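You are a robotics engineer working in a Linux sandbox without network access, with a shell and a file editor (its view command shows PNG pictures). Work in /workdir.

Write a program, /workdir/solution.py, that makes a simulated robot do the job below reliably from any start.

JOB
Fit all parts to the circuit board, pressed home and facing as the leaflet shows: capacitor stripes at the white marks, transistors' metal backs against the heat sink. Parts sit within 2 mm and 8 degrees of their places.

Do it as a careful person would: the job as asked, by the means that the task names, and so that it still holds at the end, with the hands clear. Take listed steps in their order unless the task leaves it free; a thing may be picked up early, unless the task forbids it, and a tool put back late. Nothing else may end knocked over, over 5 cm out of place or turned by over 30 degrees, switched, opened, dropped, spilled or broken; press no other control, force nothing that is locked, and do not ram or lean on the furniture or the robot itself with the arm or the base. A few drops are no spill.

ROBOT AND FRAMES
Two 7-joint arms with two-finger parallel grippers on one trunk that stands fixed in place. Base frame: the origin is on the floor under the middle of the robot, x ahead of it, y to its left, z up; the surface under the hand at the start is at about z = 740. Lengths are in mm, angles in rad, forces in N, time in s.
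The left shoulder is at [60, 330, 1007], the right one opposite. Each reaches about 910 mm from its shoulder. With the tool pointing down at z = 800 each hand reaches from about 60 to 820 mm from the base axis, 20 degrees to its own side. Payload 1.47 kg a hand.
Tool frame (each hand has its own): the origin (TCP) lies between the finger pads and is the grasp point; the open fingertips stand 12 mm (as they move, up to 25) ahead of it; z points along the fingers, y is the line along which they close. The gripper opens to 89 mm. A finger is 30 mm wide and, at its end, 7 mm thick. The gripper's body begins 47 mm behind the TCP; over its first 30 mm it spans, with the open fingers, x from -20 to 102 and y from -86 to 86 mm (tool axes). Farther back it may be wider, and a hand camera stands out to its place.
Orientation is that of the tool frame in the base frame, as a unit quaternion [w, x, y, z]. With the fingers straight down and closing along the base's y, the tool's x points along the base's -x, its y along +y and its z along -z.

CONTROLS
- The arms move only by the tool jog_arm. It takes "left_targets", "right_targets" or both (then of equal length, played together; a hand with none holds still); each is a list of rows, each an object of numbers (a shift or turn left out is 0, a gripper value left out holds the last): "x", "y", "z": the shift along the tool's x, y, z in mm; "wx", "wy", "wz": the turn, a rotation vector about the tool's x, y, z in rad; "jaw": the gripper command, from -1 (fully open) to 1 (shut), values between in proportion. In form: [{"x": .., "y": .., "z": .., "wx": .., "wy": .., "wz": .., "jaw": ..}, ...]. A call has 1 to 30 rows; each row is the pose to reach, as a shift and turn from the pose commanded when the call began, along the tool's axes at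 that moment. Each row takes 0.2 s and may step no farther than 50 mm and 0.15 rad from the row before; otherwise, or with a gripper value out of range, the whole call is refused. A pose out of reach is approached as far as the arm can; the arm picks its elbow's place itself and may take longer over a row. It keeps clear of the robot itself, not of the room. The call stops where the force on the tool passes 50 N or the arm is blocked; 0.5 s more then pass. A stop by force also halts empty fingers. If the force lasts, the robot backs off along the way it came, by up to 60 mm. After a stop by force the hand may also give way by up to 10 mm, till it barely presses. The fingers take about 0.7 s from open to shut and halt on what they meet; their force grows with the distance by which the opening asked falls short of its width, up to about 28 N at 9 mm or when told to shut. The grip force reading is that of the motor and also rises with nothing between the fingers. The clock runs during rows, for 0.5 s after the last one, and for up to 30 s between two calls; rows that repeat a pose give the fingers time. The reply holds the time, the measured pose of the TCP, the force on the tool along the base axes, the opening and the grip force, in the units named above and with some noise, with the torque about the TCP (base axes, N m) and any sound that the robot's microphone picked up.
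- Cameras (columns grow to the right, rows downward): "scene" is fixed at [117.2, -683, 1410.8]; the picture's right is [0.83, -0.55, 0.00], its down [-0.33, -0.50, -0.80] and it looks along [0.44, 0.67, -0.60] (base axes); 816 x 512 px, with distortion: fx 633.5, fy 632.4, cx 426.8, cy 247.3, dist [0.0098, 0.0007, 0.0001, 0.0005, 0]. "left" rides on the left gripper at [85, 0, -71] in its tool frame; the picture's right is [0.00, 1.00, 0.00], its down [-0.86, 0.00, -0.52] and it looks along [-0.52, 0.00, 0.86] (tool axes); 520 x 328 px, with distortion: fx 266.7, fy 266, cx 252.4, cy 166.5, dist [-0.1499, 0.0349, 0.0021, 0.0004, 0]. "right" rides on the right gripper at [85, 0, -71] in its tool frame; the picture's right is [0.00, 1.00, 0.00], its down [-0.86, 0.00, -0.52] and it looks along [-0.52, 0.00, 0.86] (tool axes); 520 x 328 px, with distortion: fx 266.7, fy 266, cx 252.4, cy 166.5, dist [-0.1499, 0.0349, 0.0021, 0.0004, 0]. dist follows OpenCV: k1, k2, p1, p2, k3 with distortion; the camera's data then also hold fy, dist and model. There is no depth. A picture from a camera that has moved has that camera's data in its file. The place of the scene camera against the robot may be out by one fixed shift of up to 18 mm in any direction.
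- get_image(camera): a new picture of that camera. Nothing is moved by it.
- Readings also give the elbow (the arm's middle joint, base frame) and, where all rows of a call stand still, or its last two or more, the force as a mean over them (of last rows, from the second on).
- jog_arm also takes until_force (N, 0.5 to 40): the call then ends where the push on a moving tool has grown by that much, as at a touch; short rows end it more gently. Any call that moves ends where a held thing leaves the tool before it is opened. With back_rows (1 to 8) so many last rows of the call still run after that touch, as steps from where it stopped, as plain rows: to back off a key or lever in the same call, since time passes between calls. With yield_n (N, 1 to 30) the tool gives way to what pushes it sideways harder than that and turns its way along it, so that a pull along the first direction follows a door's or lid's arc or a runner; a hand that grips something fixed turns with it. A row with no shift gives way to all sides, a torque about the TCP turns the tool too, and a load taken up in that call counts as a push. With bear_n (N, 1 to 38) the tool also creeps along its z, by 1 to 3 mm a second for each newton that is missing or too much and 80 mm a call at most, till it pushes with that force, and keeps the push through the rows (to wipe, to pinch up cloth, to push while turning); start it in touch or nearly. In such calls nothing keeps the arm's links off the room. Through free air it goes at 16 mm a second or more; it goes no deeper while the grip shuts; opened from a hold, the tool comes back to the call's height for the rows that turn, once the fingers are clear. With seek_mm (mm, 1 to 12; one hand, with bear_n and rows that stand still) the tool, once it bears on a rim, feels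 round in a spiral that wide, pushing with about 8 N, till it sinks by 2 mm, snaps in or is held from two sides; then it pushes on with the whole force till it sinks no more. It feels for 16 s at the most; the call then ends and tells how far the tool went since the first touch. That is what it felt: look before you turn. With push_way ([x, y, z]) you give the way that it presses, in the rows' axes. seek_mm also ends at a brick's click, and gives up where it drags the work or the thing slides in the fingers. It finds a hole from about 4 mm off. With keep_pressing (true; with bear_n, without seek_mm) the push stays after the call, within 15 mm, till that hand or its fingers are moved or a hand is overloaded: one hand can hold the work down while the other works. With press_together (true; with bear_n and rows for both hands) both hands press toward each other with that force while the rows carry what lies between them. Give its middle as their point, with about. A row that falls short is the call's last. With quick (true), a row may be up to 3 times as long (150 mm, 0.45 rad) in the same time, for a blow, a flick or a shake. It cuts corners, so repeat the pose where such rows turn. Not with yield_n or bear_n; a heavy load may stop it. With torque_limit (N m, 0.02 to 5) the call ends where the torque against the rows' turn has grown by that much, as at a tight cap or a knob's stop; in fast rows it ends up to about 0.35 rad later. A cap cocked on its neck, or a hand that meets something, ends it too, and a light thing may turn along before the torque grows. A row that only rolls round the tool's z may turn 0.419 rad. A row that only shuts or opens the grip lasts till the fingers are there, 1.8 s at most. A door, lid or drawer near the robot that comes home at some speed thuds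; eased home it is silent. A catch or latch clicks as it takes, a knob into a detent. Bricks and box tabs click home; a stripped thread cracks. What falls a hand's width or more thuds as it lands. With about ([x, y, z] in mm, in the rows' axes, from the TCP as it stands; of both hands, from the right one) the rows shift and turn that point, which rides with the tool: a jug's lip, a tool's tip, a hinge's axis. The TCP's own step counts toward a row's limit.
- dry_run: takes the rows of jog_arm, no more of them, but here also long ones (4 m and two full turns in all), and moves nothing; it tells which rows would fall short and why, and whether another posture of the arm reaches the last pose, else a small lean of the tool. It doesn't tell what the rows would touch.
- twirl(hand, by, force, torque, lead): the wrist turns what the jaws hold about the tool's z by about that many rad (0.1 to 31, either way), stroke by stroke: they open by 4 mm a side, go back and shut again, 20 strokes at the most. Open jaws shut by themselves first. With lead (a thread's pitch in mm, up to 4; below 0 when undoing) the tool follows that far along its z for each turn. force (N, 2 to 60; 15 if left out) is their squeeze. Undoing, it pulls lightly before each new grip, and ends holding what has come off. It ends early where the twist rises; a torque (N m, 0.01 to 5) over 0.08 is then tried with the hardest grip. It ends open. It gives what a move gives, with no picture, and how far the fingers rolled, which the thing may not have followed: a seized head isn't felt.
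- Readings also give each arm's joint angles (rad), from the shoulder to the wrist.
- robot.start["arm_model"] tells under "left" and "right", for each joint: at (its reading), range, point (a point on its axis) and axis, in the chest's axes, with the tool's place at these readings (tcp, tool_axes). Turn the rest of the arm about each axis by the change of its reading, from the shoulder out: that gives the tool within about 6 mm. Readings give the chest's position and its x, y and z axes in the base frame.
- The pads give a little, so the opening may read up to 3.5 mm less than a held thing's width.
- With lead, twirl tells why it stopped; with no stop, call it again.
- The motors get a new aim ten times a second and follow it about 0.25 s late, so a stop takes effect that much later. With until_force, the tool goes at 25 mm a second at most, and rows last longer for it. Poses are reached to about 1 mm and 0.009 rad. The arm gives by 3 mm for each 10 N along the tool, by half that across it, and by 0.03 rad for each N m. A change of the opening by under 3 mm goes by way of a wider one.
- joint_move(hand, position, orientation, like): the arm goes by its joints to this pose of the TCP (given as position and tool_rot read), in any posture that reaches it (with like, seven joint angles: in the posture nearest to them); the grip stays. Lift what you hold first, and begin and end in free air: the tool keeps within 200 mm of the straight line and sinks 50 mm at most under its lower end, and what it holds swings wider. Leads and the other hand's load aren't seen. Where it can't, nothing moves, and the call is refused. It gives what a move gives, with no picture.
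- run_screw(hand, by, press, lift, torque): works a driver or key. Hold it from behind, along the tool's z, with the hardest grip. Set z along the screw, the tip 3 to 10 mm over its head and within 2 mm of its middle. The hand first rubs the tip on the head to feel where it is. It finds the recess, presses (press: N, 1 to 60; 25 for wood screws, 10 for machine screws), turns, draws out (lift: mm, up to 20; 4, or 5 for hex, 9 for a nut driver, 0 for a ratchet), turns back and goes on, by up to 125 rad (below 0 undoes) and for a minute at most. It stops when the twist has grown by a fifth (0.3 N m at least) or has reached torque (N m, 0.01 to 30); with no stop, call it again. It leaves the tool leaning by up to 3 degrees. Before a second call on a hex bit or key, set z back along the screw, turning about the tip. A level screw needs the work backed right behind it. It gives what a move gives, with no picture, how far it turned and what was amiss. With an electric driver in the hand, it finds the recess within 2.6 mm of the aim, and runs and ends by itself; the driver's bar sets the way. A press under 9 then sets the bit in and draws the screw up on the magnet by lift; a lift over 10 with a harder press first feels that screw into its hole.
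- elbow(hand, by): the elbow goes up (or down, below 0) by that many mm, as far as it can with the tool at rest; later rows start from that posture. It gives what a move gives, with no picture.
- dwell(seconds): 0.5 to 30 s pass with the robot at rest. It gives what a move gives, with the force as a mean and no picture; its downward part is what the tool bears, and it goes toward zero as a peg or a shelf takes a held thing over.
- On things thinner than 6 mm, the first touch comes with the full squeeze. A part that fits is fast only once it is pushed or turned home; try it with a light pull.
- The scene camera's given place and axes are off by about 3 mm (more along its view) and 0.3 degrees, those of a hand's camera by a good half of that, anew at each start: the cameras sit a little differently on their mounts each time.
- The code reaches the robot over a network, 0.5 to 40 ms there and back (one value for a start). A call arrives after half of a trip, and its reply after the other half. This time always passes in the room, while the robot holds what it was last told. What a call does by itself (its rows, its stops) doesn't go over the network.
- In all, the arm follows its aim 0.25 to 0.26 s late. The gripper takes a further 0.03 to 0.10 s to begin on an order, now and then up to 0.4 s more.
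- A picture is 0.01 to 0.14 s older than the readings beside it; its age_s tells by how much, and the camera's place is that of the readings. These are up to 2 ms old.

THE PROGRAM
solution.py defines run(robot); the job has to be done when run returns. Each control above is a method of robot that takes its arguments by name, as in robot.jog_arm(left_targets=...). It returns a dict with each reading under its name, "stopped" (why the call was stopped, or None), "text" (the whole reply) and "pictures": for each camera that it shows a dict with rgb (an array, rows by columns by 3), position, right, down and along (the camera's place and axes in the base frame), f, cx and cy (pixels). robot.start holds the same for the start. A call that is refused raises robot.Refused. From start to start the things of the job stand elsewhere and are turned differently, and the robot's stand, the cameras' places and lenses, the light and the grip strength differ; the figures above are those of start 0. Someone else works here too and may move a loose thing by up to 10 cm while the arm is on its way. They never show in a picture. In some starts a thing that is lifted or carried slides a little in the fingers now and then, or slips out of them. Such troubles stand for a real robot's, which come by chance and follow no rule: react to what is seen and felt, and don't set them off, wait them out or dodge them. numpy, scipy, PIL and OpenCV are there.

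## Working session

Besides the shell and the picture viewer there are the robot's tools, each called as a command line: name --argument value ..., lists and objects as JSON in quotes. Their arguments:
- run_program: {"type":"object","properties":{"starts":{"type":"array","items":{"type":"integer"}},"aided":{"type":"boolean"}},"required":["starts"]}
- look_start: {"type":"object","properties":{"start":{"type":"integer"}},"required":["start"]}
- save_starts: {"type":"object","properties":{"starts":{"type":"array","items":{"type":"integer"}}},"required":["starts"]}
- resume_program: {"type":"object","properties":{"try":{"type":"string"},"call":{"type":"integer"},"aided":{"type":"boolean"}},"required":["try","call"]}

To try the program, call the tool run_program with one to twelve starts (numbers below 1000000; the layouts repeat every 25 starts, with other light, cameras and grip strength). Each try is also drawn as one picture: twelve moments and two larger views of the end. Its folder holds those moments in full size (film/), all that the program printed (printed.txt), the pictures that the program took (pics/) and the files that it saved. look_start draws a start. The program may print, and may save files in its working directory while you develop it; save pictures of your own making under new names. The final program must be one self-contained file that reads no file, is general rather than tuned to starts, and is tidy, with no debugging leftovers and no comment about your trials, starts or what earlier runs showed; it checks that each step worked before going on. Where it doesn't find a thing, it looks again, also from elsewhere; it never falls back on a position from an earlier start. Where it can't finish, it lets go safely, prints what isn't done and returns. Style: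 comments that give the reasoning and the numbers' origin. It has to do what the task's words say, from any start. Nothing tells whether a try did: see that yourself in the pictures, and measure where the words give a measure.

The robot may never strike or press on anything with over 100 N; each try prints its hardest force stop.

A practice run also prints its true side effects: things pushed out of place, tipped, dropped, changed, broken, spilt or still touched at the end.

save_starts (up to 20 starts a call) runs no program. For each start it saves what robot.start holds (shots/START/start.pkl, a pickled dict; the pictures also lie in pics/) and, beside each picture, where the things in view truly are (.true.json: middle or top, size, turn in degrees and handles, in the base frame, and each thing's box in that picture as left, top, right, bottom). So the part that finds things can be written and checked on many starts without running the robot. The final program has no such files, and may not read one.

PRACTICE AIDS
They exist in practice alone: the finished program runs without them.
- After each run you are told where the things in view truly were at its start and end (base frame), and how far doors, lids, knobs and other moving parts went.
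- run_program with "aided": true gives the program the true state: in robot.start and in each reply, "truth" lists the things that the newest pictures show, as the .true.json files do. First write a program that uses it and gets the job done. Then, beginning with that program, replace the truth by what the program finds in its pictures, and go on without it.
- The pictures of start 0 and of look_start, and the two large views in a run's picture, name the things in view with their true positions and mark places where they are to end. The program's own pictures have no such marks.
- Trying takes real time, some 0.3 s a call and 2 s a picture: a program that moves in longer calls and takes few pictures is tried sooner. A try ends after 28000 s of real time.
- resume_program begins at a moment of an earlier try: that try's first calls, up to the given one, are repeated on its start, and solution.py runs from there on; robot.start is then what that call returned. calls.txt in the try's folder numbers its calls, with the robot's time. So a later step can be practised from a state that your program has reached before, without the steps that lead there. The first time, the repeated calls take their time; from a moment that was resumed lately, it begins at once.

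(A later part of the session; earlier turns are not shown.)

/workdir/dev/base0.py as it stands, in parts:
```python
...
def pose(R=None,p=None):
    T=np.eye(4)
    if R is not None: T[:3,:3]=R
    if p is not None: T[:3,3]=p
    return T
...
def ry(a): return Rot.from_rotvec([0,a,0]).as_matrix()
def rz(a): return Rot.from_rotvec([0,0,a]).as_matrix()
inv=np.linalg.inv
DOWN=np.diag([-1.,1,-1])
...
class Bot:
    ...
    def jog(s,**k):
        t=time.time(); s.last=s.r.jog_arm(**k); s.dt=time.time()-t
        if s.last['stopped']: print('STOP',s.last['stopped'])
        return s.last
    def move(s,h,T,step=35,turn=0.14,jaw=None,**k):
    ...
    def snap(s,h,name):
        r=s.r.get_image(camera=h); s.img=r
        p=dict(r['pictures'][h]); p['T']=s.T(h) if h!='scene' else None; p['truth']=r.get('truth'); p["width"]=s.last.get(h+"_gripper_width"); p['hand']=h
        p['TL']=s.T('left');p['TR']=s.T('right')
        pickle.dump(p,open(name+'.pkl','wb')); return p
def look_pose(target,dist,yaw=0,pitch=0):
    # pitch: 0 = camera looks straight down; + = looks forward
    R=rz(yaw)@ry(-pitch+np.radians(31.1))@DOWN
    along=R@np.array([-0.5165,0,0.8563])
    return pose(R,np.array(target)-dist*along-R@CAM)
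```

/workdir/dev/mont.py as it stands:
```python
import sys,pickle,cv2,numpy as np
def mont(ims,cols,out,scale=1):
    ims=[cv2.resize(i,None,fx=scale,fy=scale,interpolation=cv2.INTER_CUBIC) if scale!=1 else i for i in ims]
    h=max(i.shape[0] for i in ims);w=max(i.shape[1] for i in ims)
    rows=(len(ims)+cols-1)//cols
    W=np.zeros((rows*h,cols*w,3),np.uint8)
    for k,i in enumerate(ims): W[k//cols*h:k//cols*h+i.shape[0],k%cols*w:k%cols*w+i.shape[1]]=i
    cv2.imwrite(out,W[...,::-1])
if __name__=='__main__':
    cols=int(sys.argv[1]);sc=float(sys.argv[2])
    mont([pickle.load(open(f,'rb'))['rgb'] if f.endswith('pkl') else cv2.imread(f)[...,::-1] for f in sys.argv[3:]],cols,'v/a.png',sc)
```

View /workdir/v/a.png

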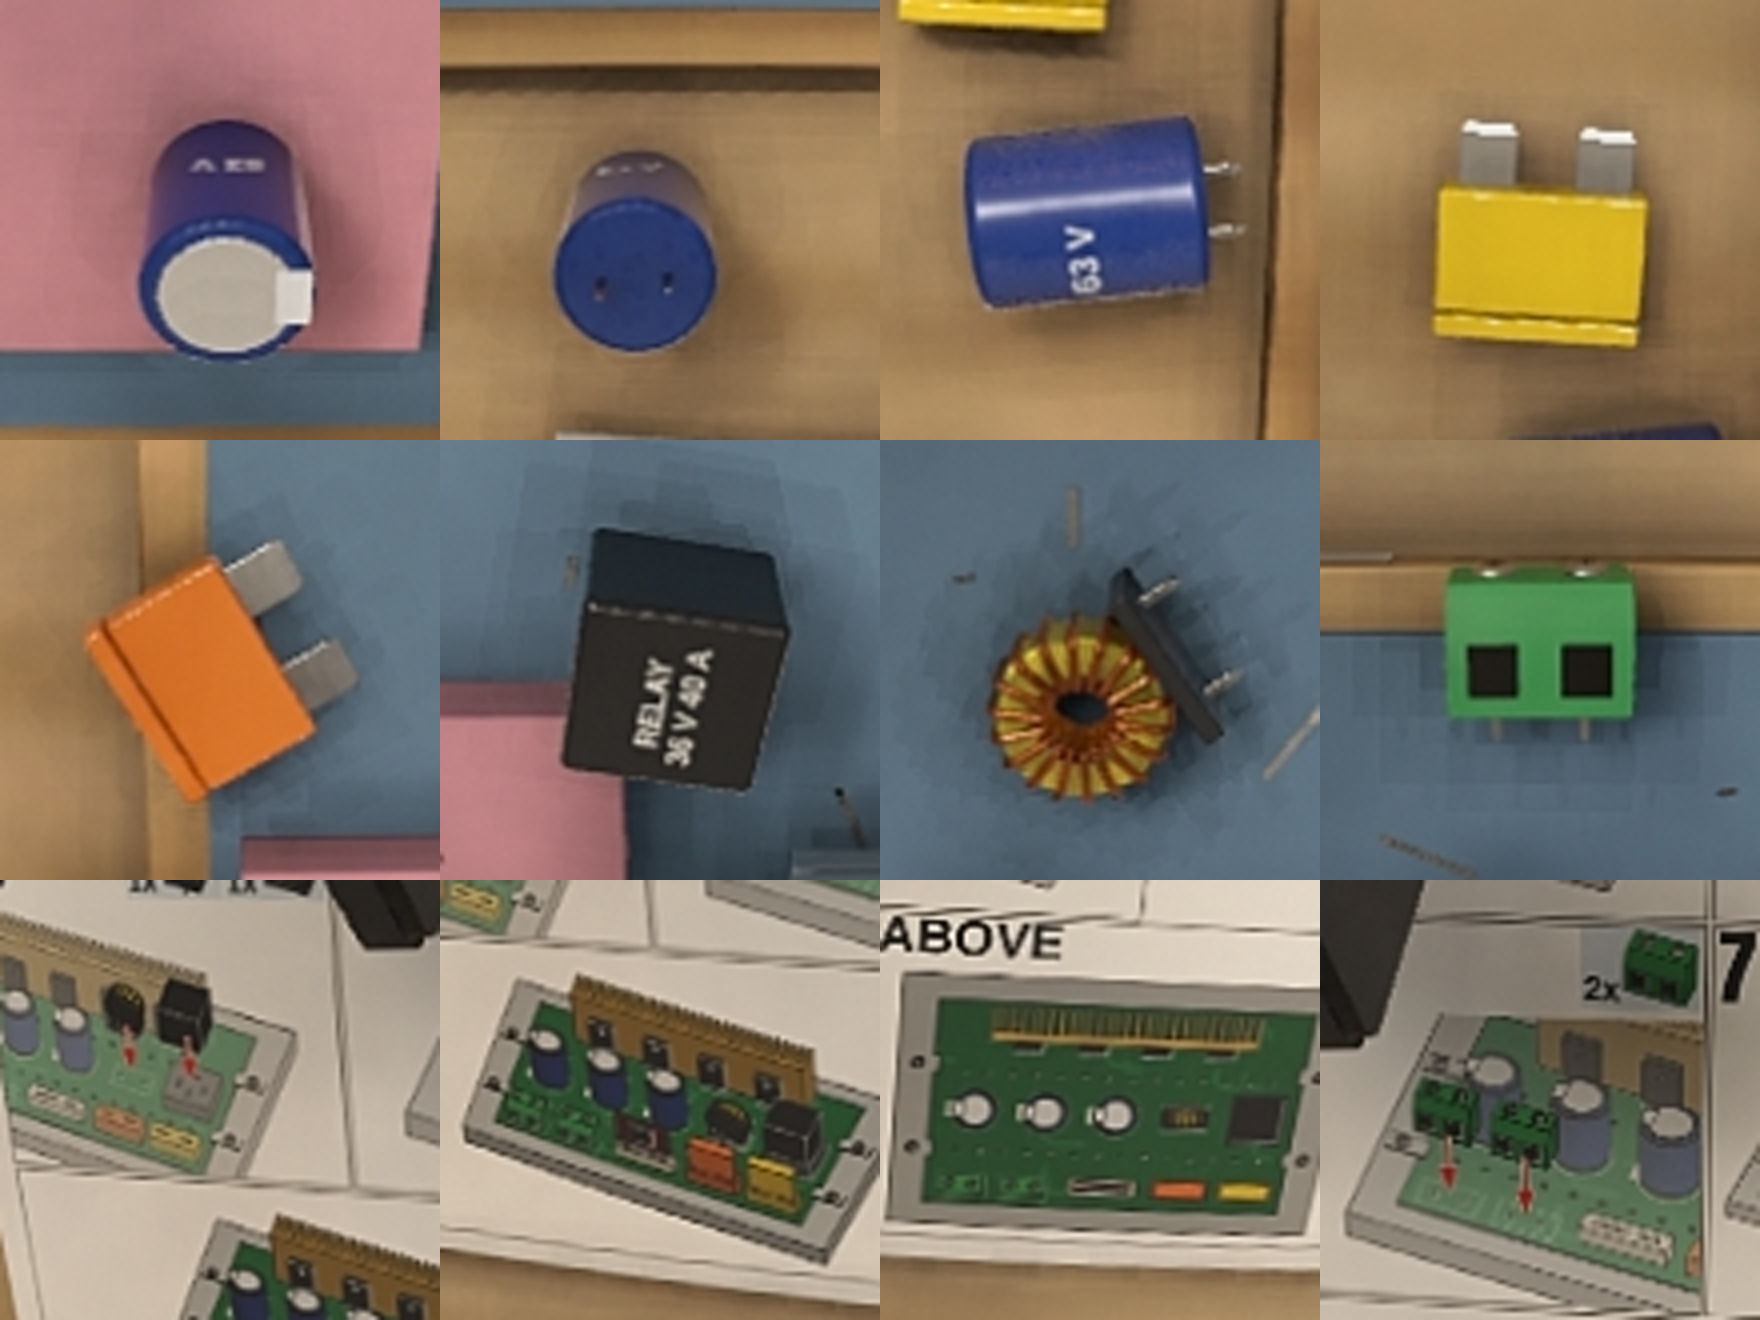

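```bash
cd /workdir; cat > dev/kin0.py <<'E'
import numpy as np
from scipy.spatial.transform import Rotation as Rot
def skew(a): return np.array([[0,-a[2],a[1]],[a[2],0,-a[0]],[-a[1],a[0],0]])
class Kin:
    def __init__(s,start,h):
        m=start['arm_model'][h]
        C=np.array(start['chest axes']).T; c=np.array(start['chest position'])
        s.at=np.array(m['at']); s.rng=np.array(m['range'])
        s.pt=np.array(m['point'])@C.T+c; s.ax=np.array(m['axis'])@C.T; s.ax/=np.linalg.norm(s.ax,axis=1)[:,None]
        s.R0=Rot.from_matrix(C@np.array(m['tool_axes']).T).as_matrix(); s.p0=C@np.array(m['tcp'])+c
        s.K=np.array([skew(a) for a in s.ax]); s.K2=s.K@s.K
    def fk(s,q):
        n=len(q); d=q-s.at
        R=np.tile(np.eye(3),(n,1,1)); t=np.zeros((n,3)); P=np.empty((n,7,3)); A=np.empty((n,7,3))
        for j in range(7):
            P[:,j]=R@s.pt[j]+t; A[:,j]=R@s.ax[j]
            R=R@(np.eye(3)+np.sin(d[:,j])[:,None,None]*s.K[j]+(1-np.cos(d[:,j]))[:,None,None]*s.K2[j])
            t=P[:,j]-R@s.pt[j]
        return R@s.R0,R@s.p0+t,P,A
    def ik(s,T,q,it=40,margin=0.1):
        q=q.copy(); lo=s.rng[:,0]+margin; hi=s.rng[:,1]-margin
        for i in range(it):
            R,p,P,A=s.fk(q)
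            e=np.c_[(T[:,:3,3]-p)/300,Rot.from_matrix(T[:,:3,:3]@R.transpose(0,2,1)).as_rotvec()]
            J=np.concatenate([np.cross(A,p[:,None]-P)/300,A],2).transpose(0,2,1)
            Ji=J.transpose(0,2,1)@np.linalg.inv(J@J.transpose(0,2,1)+1e-3*np.eye(6))
            g=np.zeros_like(q); g[:,2]=-0.3*q[:,2]*(i<it-8)
            dq=(Ji@(e-(J@g[...,None])[...,0])[...,None])[...,0]+g
            dq*=np.minimum(1,0.6/(np.abs(dq).max(1)+1e-9))[:,None]
            q=q+dq; q[:,6]=(q[:,6]+np.pi)%(2*np.pi)-np.pi; q=np.clip(q,lo,hi)
        return q,np.linalg.norm(e,axis=1)*300
E
cat > solution.py <<'E'
import sys; sys.path.insert(0,'/workdir/dev')
from base0 import *
from kin0 import *
def run(robot):
    b=Bot(robot); k=Kin(robot.start,'right'); t00=time.time(); print('wall',t00%10000)
    for p,yaw,tilt in [([500,-200,900],np.pi,0),([500,0,900],np.pi/2,0),([700,-300,850],-np.pi/2,0),([400,-100,950],np.pi/2,-0.8)]:
        T=pose(rz(yaw)@ry(tilt)@DOWN,p)
        q,e=k.ik(T[None],np.array([[0,0.2,0,1.3,0,1,0.]]))
        qq=Rot.from_matrix(T[:3,:3]).as_quat()
        t0=time.time()
        try:
            r=robot.joint_move(hand='right',position=p,orientation=[qq[3],*qq[:3]],like=[float(x) for x in q[0]]); b.last=r
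        except robot.Refused as x:
            print('refused',x); continue
        print(np.round(q,2),e.round(2),'->',r['right_joint angles'],r['time_s'],round(time.time()-t0,2),r['right_position'],r['stopped'])
        for i in range(2):
            t0=time.time();r=robot.dwell(seconds=0.5); b.last=r;print('  ',r['time_s'],round(time.time()-t0,2),r['right_position'],r['right_tool_rot'],r['right_force'])
        t0=time.time();r=b.move('right',T@pose(None,[0,0,60]),step=20);print('  j',r['time_s'],round(time.time()-t0,2),r['right_position'],r['right_tool_rot'],r['right_joint angles'])
        for i in range(2):
            t0=time.time();r=robot.dwell(seconds=0.5); b.last=r;print('  ',r['time_s'],round(time.time()-t0,2),r['right_position'],r['right_tool_rot'],r['right_force'])
        t0=time.time();g=robot.get_image(camera='right');print('  pic',round(time.time()-t0,2),g['pictures']['right']['position'])
        r=b.move('right',T,step=20)
    print('total',time.time()-t00, r['time_s'])
E
```

```text
(no output)
```

run_program --starts '[5,6,7,8]' --aided true

```text
start 5: the program ran to its end; ended at 41 s after 32 calls; force stops 0; side effects: none; picture: runs/005_start5/film.png
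truly, at the start (base frame, mm): power transistor middle [540.0, 286.0, 771.0], turned -90.0 degrees; power transistor middle [540.0, 238.0, 771.0], turned -90.0 degrees; power transistor middle [540.0, 190.0, 771.0], turned 90.0 degrees; power transistor middle [540.0, 142.0, 771.0], turned -90.0 degrees; heat sink middle [610.0, 211.0, 778.0], turned -90.0 degrees; capacitor middle [605.0, -229.0, 776.0], turned -90.0 degrees; capacitor middle [708.0, -284.0, 759.0], turned 95.0 degrees; capacitor middle [583.0, -423.0, 752.0], turned -174.0 degrees; choke coil middle [389.0, -61.0, 759.0], turned -145.0 degrees; relay middle [413.0, -186.0, 768.0], turned 170.0 degrees; screw terminal middle [352.0, 44.0, 758.0], turned 90.0 degrees; screw terminal middle [508.0, 342.0, 747.0], turned -98.0 degrees; logic card middle [474.0, 146.0, 772.0], turned -90.0 degrees; orange blade fuse middle [401.0, -386.0, 755.0], turned 30.0 degrees; yellow blade fuse middle [542.0, -437.0, 744.0], turned -94.0 degrees; circuit board fixture middle [545.0, -39.0, 766.0], turned -90.0 degrees
truly, at the end (base frame, mm): power transistor middle [540.0, 286.0, 771.0], turned -90.0 degrees; power transistor middle [540.0, 238.0, 771.0], turned -90.0 degrees; power transistor middle [540.0, 190.0, 771.0], turned 90.0 degrees; power transistor middle [540.0, 142.0, 771.0], turned -90.0 degrees; heat sink middle [610.0, 211.0, 778.0], turned -90.0 degrees; capacitor middle [605.0, -229.0, 776.0], turned -90.0 degrees; capacitor middle [708.0, -284.0, 759.0], turned 95.0 degrees; capacitor middle [583.0, -423.0, 752.0], turned -174.0 degrees; choke coil middle [389.0, -61.0, 759.0], turned -145.0 degrees; relay middle [413.0, -186.0, 768.0], turned 170.0 degrees; screw terminal middle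 [352.0, 44.0, 758.0], turned 90.0 degrees; screw terminal middle [508.0, 342.0, 747.0], turned -98.0 degrees; logic card middle [474.0, 146.0, 772.0], turned -90.0 degrees; orange blade fuse middle [401.0, -386.0, 755.0], turned 30.0 degrees; yellow blade fuse middle [542.0, -437.0, 744.0], turned -94.0 degrees; controller job board middle [510.0, -39.0, 751.0], turned -90.0 degrees
wall 9332.363141536713
[[ 0.29  0.04  0.    2.19 -0.    0.91  0.29]] [0.] -> [0.461, 0.047, -0.175, 2.192, 0.009, 0.904, 0.283] 3.9 3.55 [500.4, -200.3, 899.4] None
   4.9 0.93 [500.3, -199.9, 899.7] [0.001, 1.0, 0.0, 0.001] [-0.3, -0.2, -0.3]
   5.9 0.94 [500.3, -199.9, 899.6] [0.001, 1.0, 0.0, 0.001] [0.8, -0.9, 0.6]
  j 7.0 1.96 [499.7, -199.9, 840.6] [0.001, 1.0, 0.0, 0.0] [0.452, 0.15, -0.166, 2.257, 0.035, 0.738, 0.262]
   8.0 0.84 [499.5, -200.0, 840.5] [0.001, 1.0, 0.0, 0.001] [-0.1, 1.0, 0.9]
   9.0 0.87 [499.6, -200.0, 840.6] [0.001, 1.0, 0.0, 0.001] [0.0, -0.4, 0.4]
  pic 1.51 [ 585.4 -198.8  912.2]
[[ 0.64  0.33  0.    1.82 -0.    1.    2.21]] [0.] -> [0.681, 0.33, -0.042, 1.813, 0.014, 1.0, 2.203] 13.1 2.73 [500.2, -0.0, 900.6] None
   14.1 1.69 [500.1, -0.0, 900.6] [0.001, 0.708, -0.706, 0.001] [0.3, 0.3, -0.4]
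   15.1 0.95 [500.2, -0.1, 900.6] [0.001, 0.708, -0.706, 0.001] [0.0, 0.4, 0.2]
  j 16.4 1.4 [499.7, -0.5, 840.7] [0.002, -0.705, 0.709, 0.001] [0.677, 0.407, -0.038, 1.887, 0.023, 0.843, 2.201]
   17.4 0.8 [499.5, -0.8, 839.8] [0.002, -0.705, 0.709, 0.001] [0.0, 0.9, 0.0]
   18.4 0.92 [499.5, -0.8, 839.9] [0.002, -0.705, 0.709, 0.001] [-0.2, -0.3, -0.1]
  pic 1.91 [500.2 -84.9 911.2]
[[ 0.05  0.7   0.    1.39 -0.    1.06 -1.52]] [0.] -> [0.012, 0.7, 0.045, 1.382, -0.031, 1.059, -1.51] 24.6 4.37 [700.8, -300.7, 850.5] None
   25.6 1.88 [700.6, -300.3, 850.1] [-0.001, 0.707, 0.708, 0.0] [0.0, 0.4, 0.0]
   26.6 0.95 [700.7, -300.3, 850.2] [-0.001, 0.707, 0.708, 0.0] [0.2, 0.1, -0.5]
  j 28.0 1.39 [699.7, -299.9, 789.9] [-0.001, 0.707, 0.708, 0.0] [0.012, 0.782, 0.047, 1.428, -0.038, 0.935, -1.504]
   29.0 1.01 [699.6, -300.0, 790.2] [-0.001, 0.707, 0.708, 0.0] [0.6, 0.2, -0.5]
   30.0 1.02 [699.6, -300.0, 790.1] [-0.001, 0.707, 0.708, 0.0] [0.1, -1.0, -0.4]
  pic 2.58 [ 700.8 -213.9  861.8]
[[ 0.27 -0.29  0.    2.55  1.03  0.94  1.17]] [0.] -> [0.241, -0.288, 0.023, 2.553, 1.044, 0.946, 1.159] 35.0 3.25 [400.0, -100.0, 950.3] None
   36.0 0.95 [400.3, -100.0, 950.2] [0.277, -0.65, 0.651, 0.277] [1.0, 0.2, -1.6]
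   37.0 1.85 [400.3, -100.0, 950.3] [0.277, -0.65, 0.651, 0.277] [-0.3, 0.4, 0.0]
  j 38.3 1.35 [399.0, -58.2, 907.7] [-0.273, 0.653, -0.651, -0.276] [0.314, -0.147, 0.098, 2.541, 1.196, 0.801, 1.072]
   39.3 0.9 [398.6, -58.4, 907.5] [-0.273, 0.653, -0.651, -0.276] [0.3, 0.0, 0.9]
   40.3 0.94 [398.6, -58.4, 907.5] [-0.273, 0.653, -0.651, -0.276] [0.1, 0.1, 0.5]
  pic 1.44 [ 400.1 -167.1  896.6]
total 50.24888563156128 41.4

start 6: the program ran to its end; ended at 42 s after 32 calls; force stops 0; side effects: none; picture: runs/005_start6/film.png
truly, at the start (base frame, mm): power transistor middle [440.0, 286.0, 771.0], turned -90.0 degrees; power transistor middle [440.0, 238.0, 771.0], turned -90.0 degrees; power transistor middle [440.0, 190.0, 771.0], turned 90.0 degrees; power transistor middle [440.0, 142.0, 771.0], turned -90.0 degrees; heat sink middle [510.0, 211.0, 778.0], turned -90.0 degrees; capacitor middle [597.0, -211.0, 759.0], turned -122.0 degrees; capacitor middle [625.0, -323.0, 753.0], turned 135.0 degrees; capacitor middle [574.0, -462.0, 753.0], turned 100.0 degrees; choke coil middle [665.0, -179.0, 753.0], turned -36.0 degrees; relay middle [282.0, -148.0, 768.0], turned -88.0 degrees; screw terminal middle [287.0, 351.0, 747.0], turned 160.0 degrees; screw terminal middle [597.0, 231.0, 750.0], turned 69.0 degrees; logic card middle [374.0, 146.0, 772.0], turned -90.0 degrees; orange blade fuse middle [485.0, -437.0, 744.0], turned 92.0 degrees; yellow blade fuse middle [572.0, -273.0, 755.0], turned 19.0 degrees; circuit board fixture middle [445.0, -39.0, 766.0], turned -90.0 degrees
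truly, at the end (base frame, mm): power transistor middle [440.0, 286.0, 771.0], turned -90.0 degrees; power transistor middle [440.0, 238.0, 771.0], turned -90.0 degrees; power transistor middle [440.0, 190.0, 771.0], turned 90.0 degrees; power transistor middle [440.0, 142.0, 771.0], turned -90.0 degrees; heat sink middle [510.0, 211.0, 778.0], turned -90.0 degrees; capacitor middle [597.0, -211.0, 759.0], turned -122.0 degrees; capacitor middle [625.0, -323.0, 753.0], turned 135.0 degrees; capacitor middle [574.0, -462.0, 753.0], turned 100.0 degrees; choke coil middle [665.0, -179.0, 753.0], turned -36.0 degrees; relay middle [282.0, -148.0, 768.0], turned -88.0 degrees; screw terminal middle [287.0, 351.0, 747.0], turned 160.0 degrees; screw terminal middle [597.0, 231.0, 750.0], turned 69.0 degrees; logic card middle [374.0, 146.0, 772.0], turned -90.0 degrees; orange blade fuse middle [485.0, -437.0, 744.0], turned 92.0 degrees; yellow blade fuse middle [572.0, -273.0, 755.0], turned 19.0 degrees; circuit board fixture middle [445.0, -39.0, 766.0], turned -90.0 degrees
871291160583
[[ 0.29  0.04  0.    2.19 -0.    0.91  0.29]] [0.] -> [0.283, 0.045, 0.005, 2.192, -0.003, 0.901, 0.291] 4.0 3.79 [500.6, -200.1, 899.7] None
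   5.0 0.93 [500.2, -200.2, 900.1] [0.001, 1.0, 0.001, 0.002] [-0.2, 0.5, 0.0]
   6.0 0.83 [500.2, -200.3, 900.0] [0.001, 1.0, 0.001, 0.002] [-0.2, 0.4, -0.4]
  j 7.3 2.07 [499.1, -199.5, 839.9] [-0.002, 1.0, 0.0, -0.003] [0.281, 0.15, 0.005, 2.255, 0.005, 0.74, 0.283]
   8.3 0.91 [499.1, -199.7, 840.0] [-0.002, 1.0, 0.001, -0.002] [-0.2, 0.3, -0.2]
   9.3 0.94 [499.1, -199.7, 839.9] [-0.002, 1.0, 0.001, -0.002] [-0.3, -0.3, 0.5]
  pic 1.3 [ 583.3 -200.2  911.2]
[[ 0.64  0.33  0.    1.82 -0.    1.    2.22]] [0.] -> [0.618, 0.332, 0.031, 1.812, -0.016, 1.004, 2.231] 13.6 2.64 [499.8, 0.1, 899.7] None
   14.6 1.79 [499.8, 0.2, 900.1] [-0.001, -0.707, 0.708, -0.001] [0.1, 0.3, 0.3]
   15.6 0.9 [499.8, 0.2, 900.1] [-0.001, -0.707, 0.708, -0.001] [0.3, 0.2, -0.4]
  j 16.9 1.25 [500.2, 0.7, 840.3] [0.001, -0.707, 0.708, -0.001] [0.618, 0.412, 0.03, 1.88, -0.017, 0.848, 2.229]
   17.9 0.98 [500.1, 0.6, 840.3] [0.001, -0.707, 0.708, -0.001] [0.3, 0.2, -0.9]
   18.9 0.98 [500.1, 0.6, 840.3] [0.001, -0.707, 0.708, -0.001] [0.3, -0.8, -0.1]
  pic 1.92 [498.6 -85.3 911.7]
[[ 0.05  0.7   0.    1.39 -0.    1.06 -1.52]] [0.] -> [0.019, 0.702, 0.038, 1.382, -0.026, 1.063, -1.511] 25.2 4.78 [700.2, -300.1, 849.8] None
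   26.2 1.82 [700.2, -299.9, 850.1] [-0.001, 0.707, 0.707, 0.0] [0.1, -0.1, 0.3]
   27.2 1.01 [700.2, -299.9, 850.1] [-0.001, 0.707, 0.707, 0.0] [-0.3, 0.1, 0.5]
  j 28.5 1.37 [699.7, -300.3, 790.3] [-0.001, 0.707, 0.707, 0.0] [0.016, 0.782, 0.04, 1.426, -0.033, 0.937, -1.506]
   29.5 0.96 [699.6, -300.3, 790.4] [-0.001, 0.707, 0.707, 0.0] [-0.2, 0.1, 0.5]
   30.5 1.15 [699.7, -300.3, 790.4] [-0.001, 0.707, 0.707, 0.0] [-0.3, 0.0, 0.1]
  pic 2.52 [ 698.3 -215.5  861.9]
[[ 0.27 -0.29  0.    2.55  1.03  0.94  1.17]] [0.] -> [0.243, -0.284, 0.023, 2.55, 1.037, 0.946, 1.161] 35.6 3.34 [399.9, -99.5, 949.5] None
   36.6 1.83 [399.8, -99.6, 949.8] [-0.275, 0.652, -0.65, -0.276] [0.1, -0.3, -0.3]
   37.6 0.91 [399.8, -99.6, 949.8] [-0.275, 0.652, -0.65, -0.276] [-0.2, 0.1, 0.1]
  j 38.7 1.15 [399.4, -57.5, 907.8] [0.275, -0.65, 0.652, 0.276] [0.318, -0.148, 0.094, 2.543, 1.206, 0.798, 1.072]
   39.7 0.95 [399.8, -57.5, 907.9] [0.276, -0.65, 0.653, 0.276] [-0.8, -0.2, 0.5]
   40.7 0.96 [399.9, -57.7, 908.0] [0.276, -0.65, 0.653, 0.276] [0.1, 0.7, 1.6]
  pic 2.23 [ 398.1 -167.9  896.8]
total 51.520004749298096 41.9

start 7: the program ran to its end; ended at 42 s after 32 calls; force stops 0; side effects: none; picture: runs/005_start7/film.png
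truly, at the start (base frame, mm): power transistor middle [540.0, 386.0, 771.0], turned -90.0 degrees; power transistor middle [540.0, 338.0, 771.0], turned -90.0 degrees; power transistor middle [540.0, 290.0, 771.0], turned 90.0 degrees; power transistor middle [540.0, 242.0, 771.0], turned -90.0 degrees; heat sink middle [694.0, 314.0, 758.0], turned -101.0 degrees; capacitor middle [629.0, -78.0, 763.0], turned -97.0 degrees; capacitor middle [735.0, -99.0, 753.0], turned -174.0 degrees; capacitor middle [692.0, -213.0, 758.0], turned -103.0 degrees; choke coil middle [399.0, -179.0, 759.0], turned 36.0 degrees; relay middle [568.0, -337.0, 754.0], turned -15.0 degrees; screw terminal middle [387.0, 300.0, 758.0], turned -17.0 degrees; screw terminal middle [397.0, 114.0, 758.0], turned 103.0 degrees; logic card middle [474.0, 246.0, 772.0], turned -90.0 degrees; orange blade fuse middle [418.0, 60.0, 755.0], turned -80.0 degrees; yellow blade fuse middle [675.0, 133.0, 755.0], turned -98.0 degrees; circuit board fixture middle [545.0, 61.0, 766.0], turned -90.0 degrees
truly, at the end (base frame, mm): power transistor middle [540.0, 386.0, 771.0], turned -90.0 degrees; power transistor middle [540.0, 338.0, 771.0], turned -90.0 degrees; power transistor middle [540.0, 290.0, 771.0], turned 90.0 degrees; power transistor middle [540.0, 242.0, 771.0], turned -90.0 degrees; heat sink middle [694.0, 314.0, 758.0], turned -101.0 degrees; capacitor middle [629.0, -78.0, 763.0], turned -97.0 degrees; capacitor middle [735.0, -99.0, 753.0], turned -174.0 degrees; capacitor middle [692.0, -213.0, 758.0], turned -103.0 degrees; choke coil middle [399.0, -179.0, 759.0], turned 36.0 degrees; relay middle [568.0, -337.0, 754.0], turned -15.0 degrees; screw terminal middle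 [387.0, 300.0, 758.0], turned -17.0 degrees; screw terminal middle [397.0, 114.0, 758.0], turned 103.0 degrees; logic card middle [474.0, 246.0, 772.0], turned -90.0 degrees; orange blade fuse middle [418.0, 60.0, 755.0], turned -80.0 degrees; yellow blade fuse middle [675.0, 133.0, 755.0], turned -98.0 degrees; controller job board middle [510.0, 61.0, 751.0], turned -90.0 degrees
ll 9333.529643535614
[[0.29 0.04 0.   2.19 0.   0.91 0.29]] [0.] -> [0.447, 0.049, -0.161, 2.187, 0.009, 0.909, 0.286] 3.9 3.6 [500.4, -199.8, 900.1] None
   4.9 0.85 [500.5, -199.8, 900.3] [0.001, 1.0, -0.002, -0.001] [-0.2, -0.6, -0.6]
   5.9 0.89 [500.5, -199.8, 900.3] [0.001, 1.0, -0.002, -0.001] [0.2, 0.1, 0.2]
  j 7.3 2.13 [499.0, -199.7, 840.2] [0.0, 1.0, 0.002, 0.003] [0.44, 0.147, -0.152, 2.265, 0.03, 0.728, 0.262]
   8.3 0.81 [498.9, -199.8, 840.3] [0.0, 1.0, 0.003, 0.003] [0.0, -0.3, 0.9]
   9.3 0.86 [499.0, -199.8, 840.3] [0.0, 1.0, 0.003, 0.003] [-0.4, 0.1, -0.1]
  pic 1.35 [ 582.5 -199.8  912. ]
[[ 0.64  0.33  0.    1.82 -0.    1.    2.22]] [0.] -> [0.681, 0.325, -0.042, 1.82, 0.017, 0.993, 2.203] 13.4 2.64 [499.8, -0.3, 900.2] None
   14.4 1.66 [499.7, -0.4, 900.2] [-0.002, 0.707, -0.707, -0.001] [-0.1, 1.1, -0.4]
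   15.4 0.87 [499.7, -0.4, 900.2] [-0.002, 0.707, -0.707, -0.001] [0.2, -0.3, -0.5]
  j 16.7 1.28 [499.7, 0.7, 838.9] [0.001, 0.708, -0.707, 0.001] [0.641, 0.415, 0.005, 1.876, -0.005, 0.852, 2.218]
   17.7 0.88 [499.7, 0.4, 839.0] [0.0, -0.707, 0.707, -0.001] [-0.1, 0.3, -0.5]
   18.7 0.85 [499.7, 0.4, 838.9] [0.0, -0.707, 0.707, -0.001] [0.6, 1.1, -0.2]
  pic 1.8 [499.  -84.9 910.5]
[[ 0.05  0.7   0.    1.39 -0.    1.06 -1.52]] [0.] -> [0.017, 0.7, 0.04, 1.384, -0.028, 1.061, -1.508] 24.9 4.61 [700.1, -300.3, 850.2] None
   26.0 1.77 [700.0, -300.0, 850.1] [-0.001, 0.708, 0.706, 0.0] [0.5, -1.1, 0.4]
   27.0 0.91 [700.0, -300.0, 850.1] [-0.001, 0.708, 0.706, 0.0] [-0.1, 0.2, 0.1]
  j 28.3 1.37 [697.8, -300.5, 789.1] [-0.002, 0.708, 0.706, -0.001] [0.016, 0.777, 0.042, 1.436, -0.035, 0.932, -1.504]
   29.3 0.96 [697.4, -300.4, 789.4] [-0.001, 0.708, 0.706, 0.0] [-0.3, -0.4, -0.3]
   30.3 1.04 [697.4, -300.4, 789.3] [-0.001, 0.708, 0.706, 0.0] [0.1, 0.1, 0.6]
  pic 2.37 [ 696.9 -215.8  860.8]
[[ 0.27 -0.29  0.    2.55  1.03  0.94  1.17]] [0.] -> [0.253, -0.29, 0.014, 2.555, 1.037, 0.939, 1.159] 35.3 3.26 [399.9, -100.0, 949.8] None
   36.3 1.73 [400.2, -99.9, 950.0] [-0.277, 0.652, -0.651, -0.274] [0.2, 1.3, 0.1]
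   37.3 0.84 [400.2, -99.9, 950.1] [-0.277, 0.652, -0.651, -0.274] [0.1, -0.1, 0.3]
  j 38.5 1.1 [396.9, -57.2, 906.7] [-0.276, 0.652, -0.65, -0.275] [0.33, -0.152, 0.087, 2.55, 1.21, 0.792, 1.063]
   39.5 0.89 [396.7, -57.5, 906.5] [-0.276, 0.652, -0.65, -0.275] [-0.7, 1.6, 0.4]
   40.5 0.9 [396.7, -57.5, 906.5] [-0.276, 0.652, -0.65, -0.275] [0.1, -0.2, 0.4]
  pic 2.19 [ 395.9 -168.   895.2]
total 49.80757021903992 41.8

start 8: the program ran to its end; ended at 42 s after 32 calls; force stops 0; side effects: none; picture: runs/005_start8/film.png
truly, at the start (base frame, mm): power transistor middle [440.0, 286.0, 771.0], turned -90.0 degrees; power transistor middle [440.0, 238.0, 771.0], turned -90.0 degrees; power transistor middle [440.0, 190.0, 771.0], turned 90.0 degrees; power transistor middle [440.0, 142.0, 771.0], turned -90.0 degrees; heat sink middle [528.0, 270.0, 778.0], turned 138.0 degrees; capacitor middle [621.0, -193.0, 753.0], turned 86.0 degrees; capacitor middle [597.0, -322.0, 753.0], turned -174.0 degrees; capacitor middle [629.0, -365.0, 753.0], turned -145.0 degrees; choke coil middle [300.0, -100.0, 759.0], turned 45.0 degrees; relay middle [260.0, -192.0, 768.0], turned 22.0 degrees; screw terminal middle [297.0, 143.0, 758.0], turned 136.0 degrees; screw terminal middle [557.0, 142.0, 758.0], turned 71.0 degrees; logic card middle [374.0, 146.0, 772.0], turned -90.0 degrees; orange blade fuse middle [552.0, -202.0, 760.0], turned 103.0 degrees; yellow blade fuse middle [337.0, 10.0, 755.0], turned -123.0 degrees; circuit board fixture middle [445.0, -39.0, 766.0], turned -90.0 degrees
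truly, at the end (base frame, mm): power transistor middle [440.0, 286.0, 771.0], turned -90.0 degrees; power transistor middle [440.0, 238.0, 771.0], turned -90.0 degrees; power transistor middle [440.0, 190.0, 771.0], turned 90.0 degrees; power transistor middle [440.0, 142.0, 771.0], turned -90.0 degrees; heat sink middle [528.0, 270.0, 778.0], turned 138.0 degrees; capacitor middle [621.0, -193.0, 753.0], turned 86.0 degrees; capacitor middle [597.0, -322.0, 753.0], turned -174.0 degrees; capacitor middle [629.0, -365.0, 753.0], turned -145.0 degrees; choke coil middle [300.0, -100.0, 759.0], turned 45.0 degrees; relay middle [260.0, -192.0, 768.0], turned 22.0 degrees; screw terminal middle [297.0, 143.0, 758.0], turned 136.0 degrees; screw terminal middle [557.0, 142.0, 758.0], turned 71.0 degrees; logic card middle [374.0, 146.0, 772.0], turned -90.0 degrees; orange blade fuse middle [552.0, -202.0, 760.0], turned 103.0 degrees; yellow blade fuse middle [337.0, 10.0, 755.0], turned -123.0 degrees; circuit board fixture middle [445.0, -39.0, 766.0], turned -90.0 degrees
[[ 0.29  0.04  0.    2.19 -0.    0.91  0.29]] [0.] -> [0.323, 0.047, -0.037, 2.189, 0.003, 0.908, 0.281] 4.0 3.59 [500.3, -200.2, 899.8] None
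   5.0 0.89 [500.3, -200.2, 900.0] [0.0, 1.0, 0.002, -0.001] [0.0, 0.3, -0.7]
   6.0 1.98 [500.3, -200.2, 899.9] [0.0, 1.0, 0.002, -0.001] [0.8, -0.2, 0.0]
  j 7.1 1.05 [500.4, -200.2, 840.7] [0.0, 1.0, -0.003, 0.001] [0.319, 0.148, -0.035, 2.255, 0.009, 0.737, 0.286]
   8.2 0.92 [500.3, -200.2, 840.8] [-0.001, 1.0, -0.003, 0.001] [-0.3, 0.4, 0.3]
   9.2 0.71 [500.3, -200.2, 840.7] [-0.001, 1.0, -0.003, 0.001] [-0.6, -0.8, 0.5]
  pic 1.36 [ 586.4 -200.5  912.1]
[[ 0.64  0.33  0.    1.82 -0.    1.    2.21]] [0.] -> [0.646, 0.332, -0.002, 1.812, -0.002, 1.002, 2.217] 13.2 3.31 [500.4, 0.3, 900.0] None
   14.2 0.97 [500.3, 0.1, 899.9] [0.001, 0.707, -0.707, 0.001] [-0.6, -0.1, 0.2]
   15.2 1.0 [500.3, 0.1, 899.9] [0.001, 0.707, -0.707, 0.001] [0.0, -0.4, 0.8]
  j 16.4 1.21 [500.0, -0.4, 840.4] [0.002, -0.707, 0.707, 0.001] [0.644, 0.41, -0.002, 1.881, 0.003, 0.846, 2.211]
   17.4 1.88 [499.7, -0.6, 840.3] [0.002, -0.707, 0.707, 0.001] [-0.1, 0.1, -0.3]
   18.4 0.96 [499.7, -0.6, 840.2] [0.002, -0.707, 0.707, 0.001] [0.0, 0.3, -0.3]
  pic 1.31 [500.8 -85.4 911.3]
[[ 0.05  0.7   0.    1.39 -0.    1.06 -1.52]] [0.] -> [0.024, 0.702, 0.031, 1.382, -0.023, 1.063, -1.51] 24.4 4.85 [700.2, -300.1, 849.3] None
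   25.4 1.75 [700.1, -299.9, 849.5] [-0.001, 0.708, 0.706, -0.001] [0.0, 0.2, -0.8]
   26.5 0.92 [700.1, -299.9, 849.5] [-0.001, 0.708, 0.706, -0.001] [-0.5, -0.9, -0.3]
  j 27.7 1.32 [699.7, -300.0, 789.5] [0.0, 0.705, 0.709, 0.001] [0.019, 0.778, 0.037, 1.431, -0.028, 0.93, -1.515]
   28.7 1.03 [699.9, -299.8, 789.9] [0.0, 0.705, 0.709, 0.001] [-0.3, -0.7, 0.5]
   29.8 1.0 [699.9, -299.8, 789.9] [0.0, 0.705, 0.709, 0.001] [-0.5, 0.2, -0.3]
  pic 2.78 [ 700.2 -214.6  861.4]
[[ 0.27 -0.29  0.    2.55  1.03  0.94  1.17]] [0.] -> [0.255, -0.291, 0.012, 2.555, 1.037, 0.939, 1.161] 34.8 3.68 [399.7, -100.2, 950.3] None
   35.8 1.72 [400.1, -100.2, 950.3] [-0.277, 0.652, -0.65, -0.275] [0.0, -0.4, -0.8]
   36.9 0.88 [400.1, -100.2, 950.4] [-0.277, 0.652, -0.65, -0.274] [-0.4, 0.0, 0.4]
  j 38.2 1.34 [399.5, -56.7, 906.9] [-0.272, 0.652, -0.652, -0.275] [0.33, -0.145, 0.087, 2.538, 1.196, 0.794, 1.079]
   39.2 1.05 [399.4, -57.1, 907.1] [0.273, -0.652, 0.652, 0.274] [0.3, 0.3, -0.9]
   40.2 1.08 [399.5, -57.1, 907.1] [-0.272, 0.652, -0.652, -0.275] [0.0, 0.5, 0.1]
  pic 2.15 [ 400.3 -166.8  896.5]
total 51.763089656829834 41.5
```

```bash
cd /workdir; grep -H -E "wall|total" runs/*/printed.txt | cut -c1-100
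```

```text
runs/005_start5/printed.txt:wall 9332.363141536713
runs/005_start5/printed.txt:total 50.24888563156128 41.4
runs/005_start6/printed.txt:wall 9332.871291160583
runs/005_start6/printed.txt:total 51.520004749298096 41.9
runs/005_start7/printed.txt:wall 9333.529643535614
runs/005_start7/printed.txt:total 49.80757021903992 41.8
runs/005_start8/printed.txt:wall 9333.582248687744
runs/005_start8/printed.txt:total 51.763089656829834 41.5
```

```bash
cd /workdir; cat >> dev/base0.py <<'E'
from kin0 import Kin
def goto(b,h,T,jaw=None):
    if not hasattr(b,'k'): b.k={x:Kin(b.r.start,x) for x in ('left','right')}
    k=b.k[h]; q0=np.array(b.r.start[h+'_joint angles']); 
    seed=np.array([[0,0.2,0,1.3,0,1,0.]]) if h=='right' else np.array([[0,-0.2,0,1.3,0,1,0.]])
    q,e=k.ik(T[None],seed,60,0.02)
    qq=Rot.from_matrix(T[:3,:3]).as_quat()
    try:
        b.last=b.r.joint_move(hand=h,position=[float(x) for x in T[:3,3]],orientation=[float(x) for x in (qq[3],*qq[:3])],like=[float(x) for x in q[0]])
        if b.last['stopped']: print('STOP',b.last['stopped'])
        return True
    except b.r.Refused as x:
        print('refused',h,T[:3,3].round(),e.round(1),str(x)[:200]); return False
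def settle(b,h):
    b.jog(**{h+'_targets':[{}]})
E
cat > solution.py <<'E'
import sys; sys.path.insert(0,'/workdir/dev')
from base0 import *
def run(robot):
    b=Bot(robot); th=robot.start['truth']
    card=[t for t in th if t['name']=='logic card'][0]['centre']
    c=np.array([card[0]+71,card[1]-185,765.])
    goto(b,'left',pose(rz(np.pi)@DOWN,[350,400,1000]))
    n=0
    def view(h,t,d,y,p,name):
        T=look_pose(t,d,y,p)
        if goto(b,h,T):
            settle(b,h); b.snap(h,name)
    for h,sg in (('right',1),('left',-1)):
        for i,(off,d,y,p) in enumerate([([0,0,0],200,np.pi,0.2),([0,50,0],160,np.pi,0.3),([0,-50,0],160,np.pi,0.3),([0,0,0],190,sg*np.pi/2,0.1),([0,0,0],200,sg*np.pi/2,0.8),([0,0,0],190,-sg*np.pi/2,0.5),([0,0,0],190,sg*0.3,0.4),([0,0,0],190,sg*2.3,0.7)]):
            view(h,c+off,d,y,p,f'b_{h}{i}')
        for t in th:
            p=np.array(t['centre'])
            if (p[1]>c[1])!=(h=='left') or 'board' in t['name'] or 'leaf' in t['name']: continue
            if t['name'].startswith('power') and abs(p[1]-card[1]-44)>60: continue
            az=np.arctan2(p[1]+sg*330,p[0]-60)
            for i,(dy,pt) in enumerate([(0.3,0.8),(np.pi/2,0.9),(np.pi,0.5),(-np.pi/2,0.9)]):
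                view(h,p,175 if 'heat' in t['name'] else 165,az+dy,pt,f"p_{t['name'].split()[-1]}_{int(p[0])}_{int(p[1])}_{i}")
        goto(b,h,pose(rz(np.pi)@DOWN,[350,-sg*400,1000]))
E
```

```text
(no output)
```

run_program --starts '[5,10]' --aided true

```text
start 5: the program ran to its end; ended at 266 s after 219 calls; force stops 0; side effects: none; picture: runs/006_start5/film.png
truly, at the start (base frame, mm): power transistor middle [540.0, 286.0, 771.0], turned -90.0 degrees; power transistor middle [540.0, 238.0, 771.0], turned -90.0 degrees; power transistor middle [540.0, 190.0, 771.0], turned 90.0 degrees; power transistor middle [540.0, 142.0, 771.0], turned -90.0 degrees; heat sink middle [610.0, 211.0, 778.0], turned -90.0 degrees; capacitor middle [605.0, -229.0, 776.0], turned -90.0 degrees; capacitor middle [708.0, -284.0, 759.0], turned 95.0 degrees; capacitor middle [583.0, -423.0, 752.0], turned -174.0 degrees; choke coil middle [389.0, -61.0, 759.0], turned -145.0 degrees; relay middle [413.0, -186.0, 768.0], turned 170.0 degrees; screw terminal middle [352.0, 44.0, 758.0], turned 90.0 degrees; screw terminal middle [508.0, 342.0, 747.0], turned -98.0 degrees; logic card middle [474.0, 146.0, 772.0], turned -90.0 degrees; orange blade fuse middle [401.0, -386.0, 755.0], turned 30.0 degrees; yellow blade fuse middle [542.0, -437.0, 744.0], turned -94.0 degrees; circuit board fixture middle [545.0, -39.0, 766.0], turned -90.0 degrees
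truly, at the end (base frame, mm): power transistor middle [540.0, 286.0, 771.0], turned -90.0 degrees; power transistor middle [540.0, 238.0, 771.0], turned -90.0 degrees; power transistor middle [540.0, 190.0, 771.0], turned 90.0 degrees; power transistor middle [540.0, 142.0, 771.0], turned -90.0 degrees; heat sink middle [610.0, 211.0, 778.0], turned -90.0 degrees; capacitor middle [605.0, -229.0, 776.0], turned -90.0 degrees; capacitor middle [708.0, -284.0, 759.0], turned 95.0 degrees; capacitor middle [583.0, -423.0, 752.0], turned -174.0 degrees; choke coil middle [389.0, -61.0, 759.0], turned -145.0 degrees; relay middle [413.0, -186.0, 768.0], turned 170.0 degrees; screw terminal middle [352.0, 44.0, 758.0], turned 90.0 degrees; screw terminal middle [508.0, 342.0, 747.0], turned -98.0 degrees; logic card middle [474.0, 146.0, 772.0], turned -90.0 degrees; orange blade fuse middle [401.0, -386.0, 755.0], turned 30.0 degrees; yellow blade fuse middle [542.0, -437.0, 744.0], turned -94.0 degrees

start 10: the program ran to its end; ended at 268 s after 219 calls; force stops 0; side effects: none; picture: runs/006_start10/film.png
truly, at the start (base frame, mm): power transistor middle [440.0, 286.0, 771.0], turned -90.0 degrees; power transistor middle [440.0, 238.0, 771.0], turned -90.0 degrees; power transistor middle [440.0, 190.0, 771.0], turned 90.0 degrees; power transistor middle [440.0, 142.0, 771.0], turned -90.0 degrees; heat sink middle [597.0, 185.0, 757.0], turned -94.0 degrees; capacitor middle [599.0, -223.0, 753.0], turned -93.0 degrees; capacitor middle [505.0, -289.0, 776.0], turned 0.0 degrees; capacitor middle [465.0, -433.0, 752.0], turned 103.0 degrees; choke coil middle [606.0, -427.0, 748.0], turned -117.0 degrees; relay middle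 [627.0, -274.0, 754.0], turned 139.0 degrees; screw terminal middle [463.0, 350.0, 747.0], turned -68.0 degrees; screw terminal middle [373.0, 358.0, 747.0], turned 90.0 degrees; logic card middle [374.0, 146.0, 772.0], turned -90.0 degrees; orange blade fuse middle [312.0, -211.0, 755.0], turned -106.0 degrees; yellow blade fuse middle [318.0, -8.0, 755.0], turned -110.0 degrees; circuit board fixture middle [445.0, -39.0, 766.0], turned -90.0 degrees
truly, at the end (base frame, mm): power transistor middle [440.0, 286.0, 771.0], turned -90.0 degrees; power transistor middle [440.0, 238.0, 771.0], turned -90.0 degrees; power transistor middle [440.0, 190.0, 771.0], turned 90.0 degrees; power transistor middle [440.0, 142.0, 771.0], turned -90.0 degrees; heat sink middle [597.0, 185.0, 757.0], turned -94.0 degrees; capacitor middle [599.0, -223.0, 753.0], turned -93.0 degrees; capacitor middle [505.0, -289.0, 776.0], turned 0.0 degrees; capacitor middle [465.0, -433.0, 752.0], turned 103.0 degrees; choke coil middle [606.0, -427.0, 748.0], turned -117.0 degrees; relay middle [627.0, -274.0, 754.0], turned 139.0 degrees; screw terminal middle [463.0, 350.0, 747.0], turned -68.0 degrees; screw terminal middle [373.0, 358.0, 747.0], turned 90.0 degrees; logic card middle [374.0, 146.0, 772.0], turned -90.0 degrees; orange blade fuse middle [312.0, -211.0, 755.0], turned -106.0 degrees; yellow blade fuse middle [318.0, -8.0, 755.0], turned -110.0 degrees; circuit board fixture middle [445.0, -39.0, 766.0], turned -90.0 degrees
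```

```bash
cd /workdir; cat > dev/cam0.py <<'E'
import numpy as np, cv2, pickle, sys
sys.path.insert(0,'/workdir/dev')
from scipy.spatial.transform import Rotation as Rot
from mont import mont
class Pic:
    def __init__(s,p,fix=None):
        if isinstance(p,str): p=pickle.load(open(p,'rb'))
        s.d=p; s.rgb=p['rgb']; s.hand=p.get('hand')
        s.R0=Rot.from_matrix(np.c_[p['right'],p['down'],p['along']]).as_matrix(); s.p0=np.array(p['position'],float)
        s.set(np.zeros(6) if fix is None else fix)
    def set(s,f):
        s.R=s.R0@Rot.from_rotvec(f[3:]).as_matrix(); s.p=s.p0+s.R0@f[:3]
    def proj(s,X):
        p=s.d; c=(X-s.p)@s.R; x=c[...,0]/c[...,2]; y=c[...,1]/c[...,2]; r=x*x+y*y; k=p['dist']
        g=1+k[0]*r+k[1]*r*r
        return np.stack([p['cx']+p['f']*(x*g+2*k[2]*x*y+k[3]*(r+2*x*x)),p['cy']+p['fy']*(y*g+k[2]*(r+2*y*y)+2*k[3]*x*y)],-1)
    def plane(s,o,u,v,us,vs,interp=cv2.INTER_CUBIC):
        X=np.array(o,float)+us[None,:,None]*np.array(u,float)+vs[:,None,None]*np.array(v,float)
        m=s.proj(X).astype(np.float32)
        return cv2.remap(s.rgb,m[...,0],m[...,1],interp)
E
python3 - <<'E'
import sys; sys.path.insert(0,'dev')
from cam0 import *
us=np.arange(-130,130,1/6);vs=np.arange(-85,85,1/6)
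p=Pic('runs/006_start5/b_right0.pkl')
im=p.plane([545,-39,763],[0,-1,0],[-1,0,0],us,vs)
for t in range(-120,121,20):
    cv2.putText(im,str(-t),(int((t+130)*6)-10,14),0,0.5,(255,0,0),1); cv2.line(im,(int((t+130)*6),16),(int((t+130)*6),26),(255,0,0))
for t in range(-80,81,20):
    cv2.putText(im,str(-t),(0,int((t+85)*6)),0,0.5,(255,0,0),1); cv2.line(im,(26,int((t+85)*6)),(36,int((t+85)*6)),(255,0,0))
mont([im],1,'v/a.png')
E
```

```text
(no output)
```

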